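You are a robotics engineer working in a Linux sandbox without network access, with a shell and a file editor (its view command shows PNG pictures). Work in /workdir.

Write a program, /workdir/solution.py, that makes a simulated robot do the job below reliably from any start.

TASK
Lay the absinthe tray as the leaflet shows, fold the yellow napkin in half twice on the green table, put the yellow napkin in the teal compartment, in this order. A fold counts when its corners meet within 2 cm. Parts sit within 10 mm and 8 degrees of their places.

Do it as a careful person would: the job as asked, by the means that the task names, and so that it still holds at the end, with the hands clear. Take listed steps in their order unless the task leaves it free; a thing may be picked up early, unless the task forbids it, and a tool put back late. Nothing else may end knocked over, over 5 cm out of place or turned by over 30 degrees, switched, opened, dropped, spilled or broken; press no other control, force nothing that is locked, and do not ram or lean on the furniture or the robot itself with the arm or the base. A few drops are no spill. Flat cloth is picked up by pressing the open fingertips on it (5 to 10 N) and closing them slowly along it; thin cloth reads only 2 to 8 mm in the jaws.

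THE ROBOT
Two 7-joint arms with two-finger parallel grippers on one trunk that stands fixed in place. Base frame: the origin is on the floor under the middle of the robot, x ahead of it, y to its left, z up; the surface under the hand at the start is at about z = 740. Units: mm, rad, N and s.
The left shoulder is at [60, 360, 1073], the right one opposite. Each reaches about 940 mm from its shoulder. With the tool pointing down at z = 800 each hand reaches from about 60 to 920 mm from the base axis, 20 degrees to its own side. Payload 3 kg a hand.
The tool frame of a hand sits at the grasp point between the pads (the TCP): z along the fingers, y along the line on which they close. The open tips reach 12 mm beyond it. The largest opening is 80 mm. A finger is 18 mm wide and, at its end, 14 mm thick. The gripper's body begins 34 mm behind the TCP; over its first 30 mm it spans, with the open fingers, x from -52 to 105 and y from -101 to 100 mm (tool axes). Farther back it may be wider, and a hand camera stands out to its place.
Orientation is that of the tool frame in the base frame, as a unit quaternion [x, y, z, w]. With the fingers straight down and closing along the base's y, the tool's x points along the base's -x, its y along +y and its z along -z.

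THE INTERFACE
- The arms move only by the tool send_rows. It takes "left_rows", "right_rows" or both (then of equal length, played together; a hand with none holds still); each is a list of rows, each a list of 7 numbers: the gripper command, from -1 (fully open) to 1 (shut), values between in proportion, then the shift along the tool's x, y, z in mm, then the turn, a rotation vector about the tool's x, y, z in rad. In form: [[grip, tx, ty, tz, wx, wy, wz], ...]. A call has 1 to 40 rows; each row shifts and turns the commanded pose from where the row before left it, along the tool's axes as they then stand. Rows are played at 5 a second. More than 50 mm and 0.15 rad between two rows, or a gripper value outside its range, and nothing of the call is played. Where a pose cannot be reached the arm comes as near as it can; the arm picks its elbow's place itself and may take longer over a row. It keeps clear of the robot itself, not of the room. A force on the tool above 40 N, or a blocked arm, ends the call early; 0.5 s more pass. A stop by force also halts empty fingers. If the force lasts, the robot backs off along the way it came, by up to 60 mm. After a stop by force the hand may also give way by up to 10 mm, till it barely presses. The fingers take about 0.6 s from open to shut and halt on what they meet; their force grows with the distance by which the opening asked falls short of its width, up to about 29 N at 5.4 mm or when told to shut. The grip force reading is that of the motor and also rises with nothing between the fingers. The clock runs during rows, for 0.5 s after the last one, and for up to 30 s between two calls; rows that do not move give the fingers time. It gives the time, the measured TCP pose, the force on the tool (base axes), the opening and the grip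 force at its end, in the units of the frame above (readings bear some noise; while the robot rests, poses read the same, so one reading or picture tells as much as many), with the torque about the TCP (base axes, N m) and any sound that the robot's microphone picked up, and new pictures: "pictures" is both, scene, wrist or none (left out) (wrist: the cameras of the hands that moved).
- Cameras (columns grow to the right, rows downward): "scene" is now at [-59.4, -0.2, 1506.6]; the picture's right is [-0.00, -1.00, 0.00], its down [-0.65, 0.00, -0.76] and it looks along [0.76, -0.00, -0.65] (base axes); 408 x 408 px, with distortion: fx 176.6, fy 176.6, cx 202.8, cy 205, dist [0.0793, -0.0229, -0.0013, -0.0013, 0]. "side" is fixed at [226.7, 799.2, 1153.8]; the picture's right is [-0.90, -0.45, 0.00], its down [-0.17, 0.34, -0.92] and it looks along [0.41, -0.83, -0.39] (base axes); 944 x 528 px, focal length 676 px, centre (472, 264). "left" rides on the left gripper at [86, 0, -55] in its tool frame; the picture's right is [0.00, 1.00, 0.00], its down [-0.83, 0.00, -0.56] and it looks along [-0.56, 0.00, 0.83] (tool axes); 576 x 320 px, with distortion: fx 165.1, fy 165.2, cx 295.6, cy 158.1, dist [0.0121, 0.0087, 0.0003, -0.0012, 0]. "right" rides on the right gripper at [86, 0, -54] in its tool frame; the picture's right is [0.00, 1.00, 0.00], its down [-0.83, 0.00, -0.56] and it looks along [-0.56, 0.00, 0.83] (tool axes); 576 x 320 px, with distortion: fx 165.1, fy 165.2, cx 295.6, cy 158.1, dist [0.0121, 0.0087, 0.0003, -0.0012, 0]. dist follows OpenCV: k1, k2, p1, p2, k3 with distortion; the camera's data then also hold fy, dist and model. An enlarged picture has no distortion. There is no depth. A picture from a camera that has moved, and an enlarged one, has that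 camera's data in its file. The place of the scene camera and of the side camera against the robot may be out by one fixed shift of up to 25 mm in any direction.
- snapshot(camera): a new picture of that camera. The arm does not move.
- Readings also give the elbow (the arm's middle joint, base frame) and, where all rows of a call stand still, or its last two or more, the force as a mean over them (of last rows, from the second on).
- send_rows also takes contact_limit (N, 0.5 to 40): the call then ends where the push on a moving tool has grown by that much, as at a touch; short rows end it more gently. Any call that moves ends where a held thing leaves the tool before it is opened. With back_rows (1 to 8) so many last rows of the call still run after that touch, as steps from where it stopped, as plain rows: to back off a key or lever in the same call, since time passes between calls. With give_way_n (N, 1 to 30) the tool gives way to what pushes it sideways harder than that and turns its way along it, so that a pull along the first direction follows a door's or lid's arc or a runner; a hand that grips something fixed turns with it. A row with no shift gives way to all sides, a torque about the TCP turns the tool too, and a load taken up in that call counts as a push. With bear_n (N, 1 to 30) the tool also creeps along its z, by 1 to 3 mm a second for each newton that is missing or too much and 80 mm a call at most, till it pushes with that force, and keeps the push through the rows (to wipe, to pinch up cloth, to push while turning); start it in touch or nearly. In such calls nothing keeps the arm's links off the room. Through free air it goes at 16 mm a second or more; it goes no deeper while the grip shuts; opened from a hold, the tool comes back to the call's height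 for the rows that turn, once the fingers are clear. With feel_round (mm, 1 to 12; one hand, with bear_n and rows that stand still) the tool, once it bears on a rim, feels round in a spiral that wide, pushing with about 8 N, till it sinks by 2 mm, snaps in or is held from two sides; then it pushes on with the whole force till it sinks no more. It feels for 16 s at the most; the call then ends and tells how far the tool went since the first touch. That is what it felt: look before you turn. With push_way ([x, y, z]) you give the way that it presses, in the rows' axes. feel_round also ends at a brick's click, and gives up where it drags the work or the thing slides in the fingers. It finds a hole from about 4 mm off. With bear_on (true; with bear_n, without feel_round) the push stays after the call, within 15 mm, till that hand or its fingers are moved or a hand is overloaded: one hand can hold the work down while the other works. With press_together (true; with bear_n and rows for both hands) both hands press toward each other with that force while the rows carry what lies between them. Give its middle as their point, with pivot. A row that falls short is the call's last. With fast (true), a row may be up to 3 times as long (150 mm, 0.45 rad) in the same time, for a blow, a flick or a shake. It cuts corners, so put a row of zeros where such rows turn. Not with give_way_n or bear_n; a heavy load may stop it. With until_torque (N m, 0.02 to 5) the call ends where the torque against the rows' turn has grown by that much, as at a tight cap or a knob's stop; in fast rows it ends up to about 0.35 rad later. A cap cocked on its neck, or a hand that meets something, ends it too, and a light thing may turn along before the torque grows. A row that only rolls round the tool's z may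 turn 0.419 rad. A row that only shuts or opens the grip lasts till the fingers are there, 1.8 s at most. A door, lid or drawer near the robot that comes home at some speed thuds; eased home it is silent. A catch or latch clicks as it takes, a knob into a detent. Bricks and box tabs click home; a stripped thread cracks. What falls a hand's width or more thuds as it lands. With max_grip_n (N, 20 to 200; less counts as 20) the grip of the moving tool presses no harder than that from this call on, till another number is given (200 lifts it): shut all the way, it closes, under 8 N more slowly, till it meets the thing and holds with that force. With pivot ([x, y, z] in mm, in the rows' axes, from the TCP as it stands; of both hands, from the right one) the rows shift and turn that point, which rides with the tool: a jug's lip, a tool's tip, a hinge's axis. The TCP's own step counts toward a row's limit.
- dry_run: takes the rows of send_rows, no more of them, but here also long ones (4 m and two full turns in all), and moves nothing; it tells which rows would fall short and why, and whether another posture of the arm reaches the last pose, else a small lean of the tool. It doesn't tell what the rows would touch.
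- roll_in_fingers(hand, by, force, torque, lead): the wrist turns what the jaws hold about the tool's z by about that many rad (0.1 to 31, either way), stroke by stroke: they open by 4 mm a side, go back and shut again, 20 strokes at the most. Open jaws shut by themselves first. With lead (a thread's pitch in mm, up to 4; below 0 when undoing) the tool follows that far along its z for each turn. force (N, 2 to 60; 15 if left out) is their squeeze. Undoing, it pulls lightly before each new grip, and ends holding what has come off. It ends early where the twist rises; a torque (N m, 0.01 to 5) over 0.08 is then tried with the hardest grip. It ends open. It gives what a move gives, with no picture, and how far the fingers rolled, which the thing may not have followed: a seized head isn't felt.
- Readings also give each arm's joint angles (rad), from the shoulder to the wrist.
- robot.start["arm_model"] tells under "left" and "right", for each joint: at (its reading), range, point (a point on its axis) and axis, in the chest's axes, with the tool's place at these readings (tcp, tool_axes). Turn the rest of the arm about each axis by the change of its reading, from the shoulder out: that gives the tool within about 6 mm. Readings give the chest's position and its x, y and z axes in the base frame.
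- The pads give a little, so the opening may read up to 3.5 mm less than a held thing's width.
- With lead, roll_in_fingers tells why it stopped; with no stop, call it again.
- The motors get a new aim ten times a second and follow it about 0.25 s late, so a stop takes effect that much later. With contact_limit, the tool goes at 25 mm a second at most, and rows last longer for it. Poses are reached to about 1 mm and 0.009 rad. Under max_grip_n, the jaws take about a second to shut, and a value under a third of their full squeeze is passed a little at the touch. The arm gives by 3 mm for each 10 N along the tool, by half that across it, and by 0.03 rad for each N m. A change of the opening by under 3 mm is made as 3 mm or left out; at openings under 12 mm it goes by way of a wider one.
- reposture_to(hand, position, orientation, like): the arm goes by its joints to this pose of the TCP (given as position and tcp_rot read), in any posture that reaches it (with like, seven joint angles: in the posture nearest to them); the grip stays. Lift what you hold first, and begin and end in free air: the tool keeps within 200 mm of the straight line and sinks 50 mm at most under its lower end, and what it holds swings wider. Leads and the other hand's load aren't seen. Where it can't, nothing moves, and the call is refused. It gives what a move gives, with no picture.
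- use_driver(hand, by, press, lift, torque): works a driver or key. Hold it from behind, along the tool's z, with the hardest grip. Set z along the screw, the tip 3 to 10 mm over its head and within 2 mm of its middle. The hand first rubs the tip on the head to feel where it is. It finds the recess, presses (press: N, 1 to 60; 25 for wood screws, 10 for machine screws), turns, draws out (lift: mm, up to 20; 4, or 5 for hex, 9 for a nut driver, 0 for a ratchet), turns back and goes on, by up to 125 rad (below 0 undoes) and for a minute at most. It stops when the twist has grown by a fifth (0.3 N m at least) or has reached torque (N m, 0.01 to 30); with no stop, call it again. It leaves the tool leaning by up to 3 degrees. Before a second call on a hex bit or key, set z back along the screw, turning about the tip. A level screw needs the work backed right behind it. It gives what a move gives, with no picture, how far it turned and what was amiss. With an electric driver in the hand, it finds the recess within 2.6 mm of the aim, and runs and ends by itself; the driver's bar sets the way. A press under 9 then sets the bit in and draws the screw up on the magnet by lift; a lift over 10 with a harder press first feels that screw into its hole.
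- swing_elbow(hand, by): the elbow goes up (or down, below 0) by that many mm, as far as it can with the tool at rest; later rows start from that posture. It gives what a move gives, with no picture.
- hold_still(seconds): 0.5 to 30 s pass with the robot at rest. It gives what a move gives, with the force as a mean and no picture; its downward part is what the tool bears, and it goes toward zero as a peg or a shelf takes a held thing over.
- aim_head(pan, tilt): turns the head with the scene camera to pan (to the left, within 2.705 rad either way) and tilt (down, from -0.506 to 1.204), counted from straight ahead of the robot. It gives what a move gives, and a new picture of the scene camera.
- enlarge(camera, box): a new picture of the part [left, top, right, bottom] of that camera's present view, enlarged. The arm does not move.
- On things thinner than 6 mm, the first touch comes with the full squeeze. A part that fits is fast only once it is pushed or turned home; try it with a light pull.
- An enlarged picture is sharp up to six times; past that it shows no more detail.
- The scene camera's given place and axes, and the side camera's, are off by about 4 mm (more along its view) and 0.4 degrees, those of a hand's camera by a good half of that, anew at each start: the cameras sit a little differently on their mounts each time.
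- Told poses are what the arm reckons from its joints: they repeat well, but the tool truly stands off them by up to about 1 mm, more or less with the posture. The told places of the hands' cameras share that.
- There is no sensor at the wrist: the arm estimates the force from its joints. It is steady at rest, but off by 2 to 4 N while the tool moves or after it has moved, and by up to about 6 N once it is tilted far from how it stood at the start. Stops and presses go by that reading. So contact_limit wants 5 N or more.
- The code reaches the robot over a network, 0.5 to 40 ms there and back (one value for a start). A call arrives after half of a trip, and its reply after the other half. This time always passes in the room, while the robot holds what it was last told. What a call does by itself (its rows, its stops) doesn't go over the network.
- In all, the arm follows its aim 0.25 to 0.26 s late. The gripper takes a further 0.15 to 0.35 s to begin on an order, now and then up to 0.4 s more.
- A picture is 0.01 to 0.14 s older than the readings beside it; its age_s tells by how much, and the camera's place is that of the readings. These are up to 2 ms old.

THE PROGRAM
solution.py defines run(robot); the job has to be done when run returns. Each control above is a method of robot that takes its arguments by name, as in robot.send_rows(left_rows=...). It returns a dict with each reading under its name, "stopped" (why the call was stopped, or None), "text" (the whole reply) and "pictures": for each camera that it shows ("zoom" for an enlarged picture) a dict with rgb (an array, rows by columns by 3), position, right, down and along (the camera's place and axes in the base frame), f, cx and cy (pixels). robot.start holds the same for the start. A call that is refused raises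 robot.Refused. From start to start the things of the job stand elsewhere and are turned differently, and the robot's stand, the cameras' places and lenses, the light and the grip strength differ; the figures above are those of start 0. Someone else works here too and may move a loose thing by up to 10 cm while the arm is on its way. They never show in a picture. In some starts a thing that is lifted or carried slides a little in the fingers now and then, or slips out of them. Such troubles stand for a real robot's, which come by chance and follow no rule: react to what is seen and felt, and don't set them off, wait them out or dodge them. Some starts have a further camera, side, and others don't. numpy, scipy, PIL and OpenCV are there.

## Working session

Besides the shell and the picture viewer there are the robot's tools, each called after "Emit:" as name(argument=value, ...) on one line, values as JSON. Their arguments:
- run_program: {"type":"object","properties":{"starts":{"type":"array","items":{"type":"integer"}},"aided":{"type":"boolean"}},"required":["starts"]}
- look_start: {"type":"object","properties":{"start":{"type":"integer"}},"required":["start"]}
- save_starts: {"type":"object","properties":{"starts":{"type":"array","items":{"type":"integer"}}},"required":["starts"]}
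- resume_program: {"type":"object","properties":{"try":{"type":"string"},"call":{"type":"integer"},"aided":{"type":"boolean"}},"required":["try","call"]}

Start 0 reads:
time_s: 0.0
left_position: [609.3, 144.2, 1073.0]
left_tcp_rot: [0.001, 1.0, 0.0, 0.0]
left_contact_force: [0.0, 0.0, 0.0]
left_ft_torque: [0.0, 0.0, 0.0]
left_opening: 79.9
left_finger_force: 0.0
left_joint angles: [0.302, 0.126, 0.077, 1.904, -0.01, 1.112, 0.38]
left_elbow: [173.8, 318.1, 1376.0]
right_position: [566.6, -251.5, 1026.1]
right_tcp_rot: [-0.001, 1.0, 0.0, 0.0]
right_contact_force: [0.0, 0.0, 0.0]
right_ft_torque: [0.0, 0.0, 0.0]
right_opening: 79.9
right_finger_force: 0.0
right_joint angles: [0.129, -0.037, 0.08, 2.236, 0.003, 0.942, 0.206]
right_elbow: [129.1, -343.9, 1391.9]
chest position: [-0.1, -0.1, 1073.1]
chest axes: [[1.0, -0.0002, 0.0], [0.0002, 1.0, 0.0], [0.0, 0.0, 1.0]]
head pan, tilt: [-0.002, 0.707]
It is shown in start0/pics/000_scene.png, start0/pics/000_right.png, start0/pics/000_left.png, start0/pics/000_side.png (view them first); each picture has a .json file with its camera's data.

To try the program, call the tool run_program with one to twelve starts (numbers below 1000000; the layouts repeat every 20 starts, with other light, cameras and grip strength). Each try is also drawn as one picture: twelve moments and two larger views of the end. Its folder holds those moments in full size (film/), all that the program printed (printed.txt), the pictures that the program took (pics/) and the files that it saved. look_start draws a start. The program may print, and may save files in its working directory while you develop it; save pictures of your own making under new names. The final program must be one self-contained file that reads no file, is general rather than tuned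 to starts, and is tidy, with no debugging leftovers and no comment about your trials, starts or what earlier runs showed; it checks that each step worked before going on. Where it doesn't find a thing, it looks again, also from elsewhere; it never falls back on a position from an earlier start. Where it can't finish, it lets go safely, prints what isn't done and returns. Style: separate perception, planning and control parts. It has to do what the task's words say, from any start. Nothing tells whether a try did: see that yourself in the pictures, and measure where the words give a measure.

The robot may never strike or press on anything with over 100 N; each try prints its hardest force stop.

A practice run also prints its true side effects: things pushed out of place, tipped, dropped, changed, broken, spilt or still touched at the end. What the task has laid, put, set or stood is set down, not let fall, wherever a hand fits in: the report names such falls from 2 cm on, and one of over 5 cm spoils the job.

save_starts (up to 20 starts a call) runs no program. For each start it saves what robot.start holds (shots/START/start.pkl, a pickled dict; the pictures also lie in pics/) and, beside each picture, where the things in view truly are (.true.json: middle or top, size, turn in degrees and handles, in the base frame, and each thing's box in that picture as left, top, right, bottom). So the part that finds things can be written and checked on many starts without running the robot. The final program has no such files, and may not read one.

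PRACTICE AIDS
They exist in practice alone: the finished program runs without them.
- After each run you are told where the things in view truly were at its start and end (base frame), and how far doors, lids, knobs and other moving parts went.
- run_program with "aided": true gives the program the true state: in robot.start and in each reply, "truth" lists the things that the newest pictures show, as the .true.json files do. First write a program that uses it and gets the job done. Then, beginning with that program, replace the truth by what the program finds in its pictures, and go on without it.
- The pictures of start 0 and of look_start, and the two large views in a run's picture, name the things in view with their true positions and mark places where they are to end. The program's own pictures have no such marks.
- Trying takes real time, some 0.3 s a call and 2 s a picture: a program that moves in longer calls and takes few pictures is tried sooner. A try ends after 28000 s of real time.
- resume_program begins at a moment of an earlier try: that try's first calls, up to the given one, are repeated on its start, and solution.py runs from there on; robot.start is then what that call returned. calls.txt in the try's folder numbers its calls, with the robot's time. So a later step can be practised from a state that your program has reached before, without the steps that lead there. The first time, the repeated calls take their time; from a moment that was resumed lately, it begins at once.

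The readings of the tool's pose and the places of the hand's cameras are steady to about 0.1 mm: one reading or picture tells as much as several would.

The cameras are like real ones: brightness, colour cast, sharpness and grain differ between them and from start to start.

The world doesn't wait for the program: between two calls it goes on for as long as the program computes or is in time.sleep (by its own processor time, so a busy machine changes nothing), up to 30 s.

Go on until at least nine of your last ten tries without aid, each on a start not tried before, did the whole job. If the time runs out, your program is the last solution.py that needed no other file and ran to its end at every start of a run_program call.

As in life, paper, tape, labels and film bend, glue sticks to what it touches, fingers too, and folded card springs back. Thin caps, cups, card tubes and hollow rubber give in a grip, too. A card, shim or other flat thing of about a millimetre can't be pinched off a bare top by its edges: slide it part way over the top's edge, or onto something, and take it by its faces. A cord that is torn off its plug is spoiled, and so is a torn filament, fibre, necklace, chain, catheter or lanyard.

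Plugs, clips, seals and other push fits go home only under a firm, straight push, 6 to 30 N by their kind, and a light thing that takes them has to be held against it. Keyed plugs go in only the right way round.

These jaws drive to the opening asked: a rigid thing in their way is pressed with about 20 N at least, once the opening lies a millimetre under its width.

```bash
cd /workdir; ls -laR . | head -100; nproc; free -g; python3 -c "import numpy, scipy, cv2, PIL; print(numpy.__version__, scipy.__version__, cv2.__version__, PIL.__version__)"; python3 --version
```

```text
.:
total 16
drwxr-xr-x  4 agent agent 4096 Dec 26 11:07 .
drwxr-xr-x 22 root  root  4096 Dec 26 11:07 ..
drwxr-xr-x  2 agent agent 4096 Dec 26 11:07 pics
drwxr-xr-x  3 agent agent 4096 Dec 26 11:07 start0

./pics:
total 8
drwxr-xr-x 2 agent agent 4096 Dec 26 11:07 .
drwxr-xr-x 4 agent agent 4096 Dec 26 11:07 ..

./start0:
total 12
drwxr-xr-x 3 agent agent 4096 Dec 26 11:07 .
drwxr-xr-x 4 agent agent 4096 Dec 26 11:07 ..
drwxr-xr-x 2 agent agent 4096 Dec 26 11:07 pics

./start0/pics:
total 1568
drwxr-xr-x 2 agent agent   4096 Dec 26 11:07 .
drwxr-xr-x 3 agent agent   4096 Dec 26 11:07 ..
-rw-r--r-- 1 agent agent    273 Jan  1  1970 000_left.json
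-rw-r--r-- 1 agent agent 288464 Jan  1  1970 000_left.png
-rw-r--r-- 1 agent agent    269 Jan  1  1970 000_right.json
-rw-r--r-- 1 agent agent 274756 Jan  1  1970 000_right.png
-rw-r--r-- 1 agent agent    273 Jan  1  1970 000_scene.json
-rw-r--r-- 1 agent agent 237373 Jan  1  1970 000_scene.png
-rw-r--r-- 1 agent agent    197 Jan  1  1970 000_side.json
-rw-r--r-- 1 agent agent 772753 Jan  1  1970 000_side.png
2
               total        used        free      shared  buff/cache   available
Mem:               3           0           3           0           0           3
Swap:              0           0           0
2.3.5 1.16.1 4.12.0 12.3.0
Python 3.13.15
```

View /workdir/start0/pics/000_scene.png

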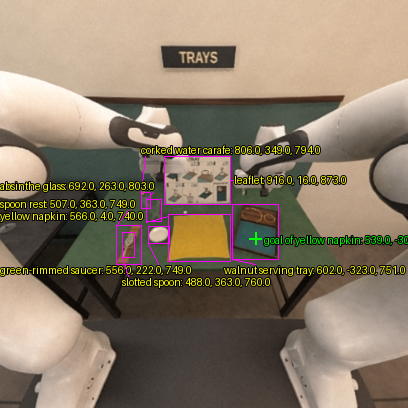

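View /workdir/start0/pics/000_right.png

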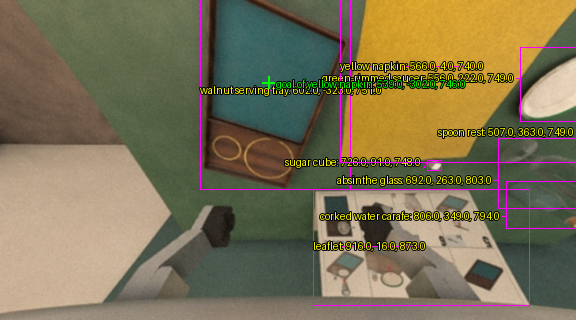

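View /workdir/start0/pics/000_left.png

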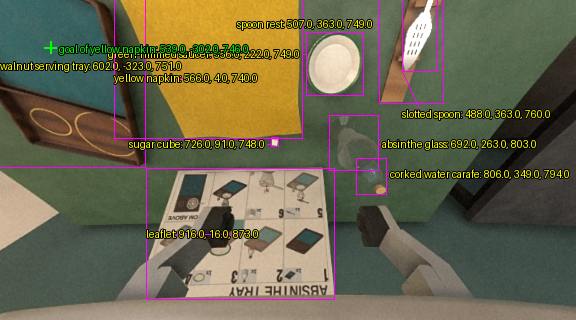

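View /workdir/start0/pics/000_side.png

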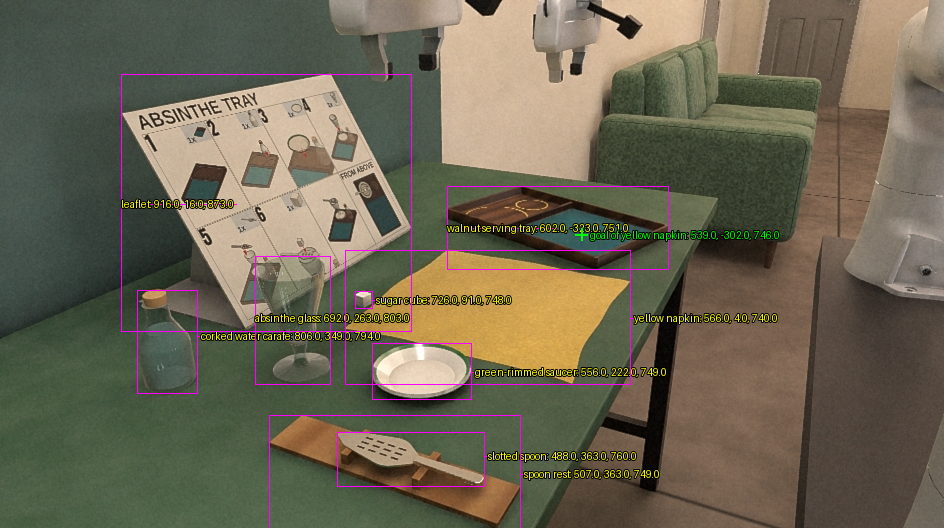

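Emit:
save_starts(starts=[0,1,2,3,4,5,6,7,8,9,10,11,12,13,14,15,16,17,18,19])

```text
shots/0: start.pkl, pics/000_scene.true.json, pics/000_right.true.json, pics/000_left.true.json, pics/000_side.true.json
shots/1: start.pkl, pics/000_scene.true.json, pics/000_right.true.json, pics/000_left.true.json, pics/000_side.true.json
shots/2: start.pkl, pics/000_scene.true.json, pics/000_right.true.json, pics/000_left.true.json, pics/000_side.true.json
shots/3: start.pkl, pics/000_scene.true.json, pics/000_right.true.json, pics/000_left.true.json, pics/000_side.true.json
shots/4: start.pkl, pics/000_scene.true.json, pics/000_right.true.json, pics/000_left.true.json, pics/000_side.true.json
shots/5: start.pkl, pics/000_scene.true.json, pics/000_right.true.json, pics/000_left.true.json, pics/000_side.true.json
shots/6: start.pkl, pics/000_scene.true.json, pics/000_right.true.json, pics/000_left.true.json, pics/000_side.true.json
shots/7: start.pkl, pics/000_scene.true.json, pics/000_right.true.json, pics/000_left.true.json, pics/000_side.true.json
shots/8: start.pkl, pics/000_scene.true.json, pics/000_right.true.json, pics/000_left.true.json, pics/000_side.true.json
shots/9: start.pkl, pics/000_scene.true.json, pics/000_right.true.json, pics/000_left.true.json, pics/000_side.true.json
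shots/10: start.pkl, pics/000_scene.true.json, pics/000_right.true.json, pics/000_left.true.json, pics/000_side.true.json
shots/11: start.pkl, pics/000_scene.true.json, pics/000_right.true.json, pics/000_left.true.json, pics/000_side.true.json
shots/12: start.pkl, pics/000_scene.true.json, pics/000_right.true.json, pics/000_left.true.json, pics/000_side.true.json
shots/13: start.pkl, pics/000_scene.true.json, pics/000_right.true.json, pics/000_left.true.json, pics/000_side.true.json
shots/14: start.pkl, pics/000_scene.true.json, pics/000_right.true.json, pics/000_left.true.json, pics/000_side.true.json
shots/15: start.pkl, pics/000_scene.true.json, pics/000_right.true.json, pics/000_left.true.json, pics/000_side.true.json
shots/16: start.pkl, pics/000_scene.true.json, pics/000_right.true.json, pics/000_left.true.json, pics/000_side.true.json
shots/17: start.pkl, pics/000_scene.true.json, pics/000_right.true.json, pics/000_left.true.json, pics/000_side.true.json
shots/18: start.pkl, pics/000_scene.true.json, pics/000_right.true.json, pics/000_left.true.json, pics/000_side.true.json
shots/19: start.pkl, pics/000_scene.true.json, pics/000_right.true.json, pics/000_left.true.json, pics/000_side.true.json
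```

```bash
cd /workdir; cat start0/pics/*.json; ls -R shots | head -60
```

```text
{"position": [523.0, 145.2, 1127.3], "right": [0.0015, 1.0, -0.0002], "down": [0.8271, -0.0011, 0.5621], "along": [0.5621, -0.0011, -0.8271], "f": 165.1, "cx": 295.6, "cy": 158.1, "fy": 165.2, "dist": [0.0121, 0.0087, 0.0003, -0.0012, 0], "model": "radial", "age_s": 0.124}{"position": [481.2, -251.4, 1081.0], "right": [-0.0015, 1.0, 0.0002], "down": [0.8265, 0.0012, 0.563], "along": [0.563, 0.001, -0.8265], "f": 165.1, "cx": 295.6, "cy": 158.1, "fy": 165.2, "dist": [0.0121, 0.0087, 0.0003, -0.0012, 0], "model": "radial", "age_s": 0.132}{"position": [-59.4, -0.2, 1506.6], "right": [-0.0023, -1.0, 0.0], "down": [-0.6492, 0.0015, -0.7606], "along": [0.7606, -0.0018, -0.6492], "f": 176.6, "cx": 202.8, "cy": 205.0, "fy": 176.6, "dist": [0.0793, -0.0229, -0.0013, -0.0013, 0], "model": "radial", "age_s": 0.114}{"position": [226.7, 799.2, 1153.8], "right": [-0.8951, -0.4458, 0.0], "down": [-0.1717, 0.3448, -0.9229], "along": [0.4114, -0.8261, -0.3852], "f": 675.9, "cx": 472.0, "cy": 264.0, "age_s": 0.127}shots:
0
1
10
11
12
13
14
15
16
17
18
19
2
3
4
5
6
7
8
9

shots/0:
pics
start.pkl

shots/0/pics:
000_left.json
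000_left.png
000_left.true.json
000_right.json
000_right.png
000_right.true.json
000_scene.json
000_scene.png
000_scene.true.json
000_side.json
000_side.png
000_side.true.json

shots/1:
pics
start.pkl

shots/1/pics:
000_left.json
000_left.png
000_left.true.json
000_right.json
000_right.png
000_right.true.json
000_scene.json
000_scene.png
000_scene.true.json
000_side.json
000_side.png
000_side.true.json

shots/10:
pics
```

```bash
cd /workdir; cat shots/0/pics/000_side.true.json; echo; python3 -c "
import pickle,pprint
d=pickle.load(open('shots/0/start.pkl','rb'))
for k,v in d.items():
    if k=='pictures':
        for c,p in v.items(): print(c,{a:(b if a!='rgb' else b.shape) for a,b in p.items()})
    else: print(k, v)
"
```

```text
{"time_s": 0.0, "things": [{"name": "walnut serving tray", "centre": [602.0, -323.0, 751.0], "size": [215.0, 345.0, 22.0], "yaw": -109.0, "tilt": 0, "foot_top_z": [740.0, 762.0], "box": [447, 186, 668, 269]}, {"name": "corked water carafe", "centre": [806.0, 349.0, 794.0], "size": [54.0, 54.0, 108.0], "yaw": 2.0, "tilt": 0, "foot_top_z": [740.0, 848.0], "box": [137, 290, 197, 393]}, {"name": "green-rimmed saucer", "centre": [556.0, 222.0, 749.0], "size": [110.0, 107.0, 18.0], "yaw": -172.0, "tilt": 0, "foot_top_z": [740.0, 757.0], "box": [372, 343, 471, 399]}, {"name": "absinthe glass", "centre": [692.0, 263.0, 803.0], "size": [74.0, 74.0, 127.0], "yaw": -173.0, "tilt": 0, "foot_top_z": [740.0, 867.0], "box": [255, 256, 330, 384]}, {"name": "slotted spoon", "centre": [488.0, 363.0, 760.0], "size": [152.0, 39.0, 4.0], "yaw": -179.0, "tilt": 0, "foot_top_z": [758.0, 762.0], "box": [337, 432, 484, 486]}, {"name": "sugar cube", "centre": [726.0, 91.0, 748.0], "size": [16.0, 16.0, 16.0], "yaw": 171.0, "tilt": 0, "foot_top_z": [740.0, 756.0], "box":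 [355, 291, 372, 308]}, {"name": "yellow napkin", "centre": [566.0, 4.0, 740.0], "corners": [[720.0, -141.0, 741.0], [706.0, 162.0, 741.0], [403.0, 154.0, 741.0], [416.0, -148.0, 741.0]], "top_z": 742.0, "own_corners": [[403.0, 154.0, 741.0], [416.0, -148.0, 741.0], [720.0, -141.0, 741.0], [706.0, 162.0, 741.0]], "lies_open": 1.0, "box": [345, 250, 630, 384]}, {"name": "green table", "top": [720.0, 0.0, 740.0], "size": [1280.0, 700.0], "yaw": -90.0}, {"name": "teal compartment", "top": [539.0, -302.0, 746.0], "size": [200.0, 198.0], "yaw": -109.0}, {"name": "spoon rest", "centre": [507.0, 363.0, 749.0], "size": [50.0, 240.0, 18.0], "yaw": -89.0, "tilt": 0, "foot_top_z": [740.0, 758.0], "box": [269, 415, 520, 528]}, {"name": "leaflet", "centre": [916.0, 16.0, 873.0], "size": [420.0, 193.0, 265.0], "yaw": -89.0, "tilt": 0, "foot_top_z": [740.0, 1005.0], "box": [121, 74, 411, 331]}]}
stopped None
text time_s: 0.0
left_position: [609.3, 144.2, 1073.0]
left_tcp_rot: [0.001, 1.0, 0.0, 0.0]
left_contact_force: [0.0, 0.0, 0.0]
left_ft_torque: [0.0, 0.0, 0.0]
left_opening: 79.9
left_finger_force: 0.0
left_joint angles: [0.302, 0.126, 0.077, 1.904, -0.01, 1.112, 0.38]
left_elbow: [173.8, 318.1, 1376.0]
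right_position: [566.6, -251.5, 1026.1]
right_tcp_rot: [-0.001, 1.0, 0.0, 0.0]
right_contact_force: [0.0, 0.0, 0.0]
right_ft_torque: [0.0, 0.0, 0.0]
right_opening: 79.9
right_finger_force: 0.0
right_joint angles: [0.129, -0.037, 0.08, 2.236, 0.003, 0.942, 0.206]
right_elbow: [129.1, -343.9, 1391.9]
chest position: [-0.1, -0.1, 1073.1]
chest axes: [[1.0, -0.0002, 0.0], [0.0002, 1.0, 0.0], [0.0, 0.0, 1.0]]
head pan, tilt: [-0.002, 0.707]
time_s 0.0
left_position [609.3, 144.2, 1073.0]
left_tcp_rot [0.001, 1.0, 0.0, 0.0]
left_contact_force [0.0, 0.0, 0.0]
left_ft_torque [0.0, 0.0, 0.0]
left_opening 79.9
left_finger_force 0.0
left_joint angles [0.302, 0.126, 0.077, 1.904, -0.01, 1.112, 0.38]
left_elbow [173.8, 318.1, 1376.0]
right_position [566.6, -251.5, 1026.1]
right_tcp_rot [-0.001, 1.0, 0.0, 0.0]
right_contact_force [0.0, 0.0, 0.0]
right_ft_torque [0.0, 0.0, 0.0]
right_opening 79.9
right_finger_force 0.0
right_joint angles [0.129, -0.037, 0.08, 2.236, 0.003, 0.942, 0.206]
right_elbow [129.1, -343.9, 1391.9]
chest position [-0.1, -0.1, 1073.1]
chest axes [[1.0, -0.0002, 0.0], [0.0002, 1.0, 0.0], [0.0, 0.0, 1.0]]
head pan, tilt [-0.002, 0.707]
scene {'position': array([-5.9400e+01, -2.0000e-01,  1.5066e+03]), 'right': array([-0.0023, -1.    ,  0.    ]), 'down': array([-0.6492,  0.0015, -0.7606]), 'along': array([ 0.7606, -0.0018, -0.6492]), 'f': 176.6, 'cx': 202.8, 'cy': 205.0, 'fy': 176.6, 'dist': array([ 0.0793, -0.0229, -0.0013, -0.0013,  0.    ]), 'model': 'radial', 'age_s': 0.114, 'rgb': (408, 408, 3)}
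right {'position': array([ 481.2, -251.4, 1081. ]), 'right': array([-1.5e-03,  1.0e+00,  2.0e-04]), 'down': array([0.8265, 0.0012, 0.563 ]), 'along': array([ 0.563 ,  0.001 , -0.8265]), 'f': 165.1, 'cx': 295.6, 'cy': 158.1, 'fy': 165.2, 'dist': array([ 0.0121,  0.0087,  0.0003, -0.0012,  0.    ]), 'model': 'radial', 'age_s': 0.132, 'rgb': (320, 576, 3)}
left {'position': array([ 523. ,  145.2, 1127.3]), 'right': array([ 1.5e-03,  1.0e+00, -2.0e-04]), 'down': array([ 0.8271, -0.0011,  0.5621]), 'along': array([ 0.5621, -0.0011, -0.8271]), 'f': 165.1, 'cx': 295.6, 'cy': 158.1, 'fy': 165.2, 'dist': array([ 0.0121,  0.0087,  0.0003, -0.0012,  0.    ]), 'model': 'radial', 'age_s': 0.124, 'rgb': (320, 576, 3)}
side {'position': array([ 226.7,  799.2, 1153.8]), 'right': array([-0.8951, -0.4458,  0.    ]), 'down': array([-0.1717,  0.3448, -0.9229]), 'along': array([ 0.4114, -0.8261, -0.3852]), 'f': 675.9, 'cx': 472.0, 'cy': 264.0, 'age_s': 0.127, 'rgb': (528, 944, 3)}
arm_model {'left': {'at': [0.30124, 0.12601, 0.07645, 1.90398, -0.01065, 1.11247, 0.38101], 'range': [[-2.86234, 2.86234], [-1.72788, 1.72788], [-2.86234, 2.86234], [0.10472, 3.03687], [-2.86234, 2.86234], [-0.57596, 3.12414], [-3.64774, 2.07694]], 'point': [[60.0, 360.0, 0.0], [60.0, 360.0, 0.0], [97.9, 348.2, 313.5], [174.0, 318.0, 303.2], [527.7, 176.9, 207.0], [527.7, 176.9, 207.0], [609.3, 144.2, 100.0]], 'axis': [[0.0, 0.0, -1.0], [0.2966, 0.955, 0.0], [-0.1201, 0.0373, -0.9921], [0.3681, 0.9297, -0.0096], [-0.832, 0.334, 0.443], [0.3725, 0.928, 0.0], [0.0006, -0.0002, 1.0]], 'slides': [False, False, False, False, False, False, False], 'tcp': [609.3, 144.2, 0.0], 'tool_axes': [[-1.0, 0.0008, 0.0006], [0.0008, 1.0, 0.0002], [-0.0006, 0.0002, -1.0]]}, 'right': {'at': [0.12968, -0.03683, 0.08116, 2.23524, 0.00419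, 0.94265, 0.20595], 'range': [[-2.86234, 2.86234], [-1.72788, 1.72788], [-2.86234, 2.86234], [0.10472, 3.03687], [-2.86234, 2.86234], [-0.57596, 3.12414], [-3.64774, 2.07694]], 'point': [[60.0, -360.0, 0.0], [60.0, -360.0, 0.0], [48.5, -361.5, 315.8], [129.1, -344.3, 318.8], [480.5, -269.6, 160.0], [480.5, -269.6, 160.0], [566.6, -251.3, 53.1]], 'axis': [[0.0, 0.0, 1.0], [-0.1293, 0.9916, 0.0], [-0.0365, -0.0048, 0.9993], [-0.2091, 0.9779, -0.003], [0.7918, 0.1675, -0.5874], [-0.2068, 0.9784, 0.0004], [0.0002, 0.0004, -1.0]], 'slides': [False, False, False, False, False, False, False], 'tcp': [566.6, -251.3, -46.9], 'tool_axes': [[-1.0, -0.0022, -0.0002], [-0.0022, 1.0, 0.0004], [0.0002, 0.0004, -1.0]]}}
```

```bash
cd /workdir; python3 -c "
import json,glob
for s in range(20):
    T={}
    for c in ['scene','left','right','side']:
        try: d=json.load(open(f'shots/{s}/pics/000_{c}.true.json'))
        except: continue
        if s==0 and c=='scene': print(d)
"
python3 -c "
from PIL import Image
ims=[Image.open(f'/workdir/shots/{s}/pics/000_side.png') for s in range(20)]
print([i.size for i in ims])
for k in range(5):
    W=Image.new('RGB',(1888,1056))
    for j in range(4):
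        W.paste(ims[4*k+j].resize((944,528)),((j%2)*944,(j//2)*528))
    W.save(f'/tmp/side{k}.png')
"
```

```text
{'time_s': 0.0, 'things': [{'name': 'walnut serving tray', 'centre': [602.0, -323.0, 751.0], 'size': [215.0, 345.0, 22.0], 'yaw': -109.0, 'tilt': 0, 'foot_top_z': [740.0, 762.0], 'box': [232, 204, 278, 259]}, {'name': 'corked water carafe', 'centre': [806.0, 349.0, 794.0], 'size': [54.0, 54.0, 108.0], 'yaw': 2.0, 'tilt': 0, 'foot_top_z': [740.0, 848.0], 'box': [141, 192, 150, 208]}, {'name': 'green-rimmed saucer', 'centre': [556.0, 222.0, 749.0], 'size': [110.0, 107.0, 18.0], 'yaw': -172.0, 'tilt': 0, 'foot_top_z': [740.0, 757.0], 'box': [148, 226, 169, 243]}, {'name': 'absinthe glass', 'centre': [692.0, 263.0, 803.0], 'size': [74.0, 74.0, 127.0], 'yaw': -173.0, 'tilt': 0, 'foot_top_z': [740.0, 867.0], 'box': [146, 199, 161, 221]}, {'name': 'slotted spoon', 'centre': [488.0, 363.0, 760.0], 'size': [152.0, 39.0, 4.0], 'yaw': -179.0, 'tilt': 0, 'foot_top_z': [758.0, 762.0], 'box': [122, 232, 134, 257]}, {'name': 'sugar cube', 'centre': [726.0, 91.0, 748.0], 'size': [16.0, 16.0, 16.0], 'yaw': 171.0, 'tilt': 0, 'foot_top_z': [740.0, 756.0]}, {'name': 'yellow napkin', 'centre': [566.0, 4.0, 740.0], 'corners': [[720.0, -141.0, 741.0], [706.0, 162.0, 741.0], [403.0, 154.0, 741.0], [416.0, -148.0, 741.0]], 'top_z': 742.0, 'own_corners': [[403.0, 154.0, 741.0], [416.0, -148.0, 741.0], [720.0, -141.0, 741.0], [706.0, 162.0, 741.0]], 'lies_open': 1.0, 'box': [168, 214, 230, 261]}, {'name': 'green table', 'top': [720.0, 0.0, 740.0], 'size': [1280.0, 700.0], 'yaw': -90.0}, {'name': 'teal compartment', 'top': [539.0, -302.0, 746.0], 'size': [200.0, 198.0], 'yaw': -109.0}, {'name': 'spoon rest', 'centre': [507.0, 363.0, 749.0], 'size': [50.0, 240.0, 18.0], 'yaw': -89.0, 'tilt':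 0, 'foot_top_z': [740.0, 758.0], 'box': [116, 225, 141, 264]}, {'name': 'leaflet', 'centre': [916.0, 16.0, 873.0], 'size': [420.0, 193.0, 265.0], 'yaw': -89.0, 'tilt': 0, 'foot_top_z': [740.0, 1005.0], 'box': [164, 156, 230, 204]}]}
[(944, 528), (944, 528), (944, 528), (944, 528), (944, 528), (944, 528), (944, 528), (944, 528), (944, 528), (944, 528), (944, 528), (944, 528), (944, 528), (944, 528), (944, 528), (944, 528), (944, 528), (944, 528), (944, 528), (944, 528)]
```

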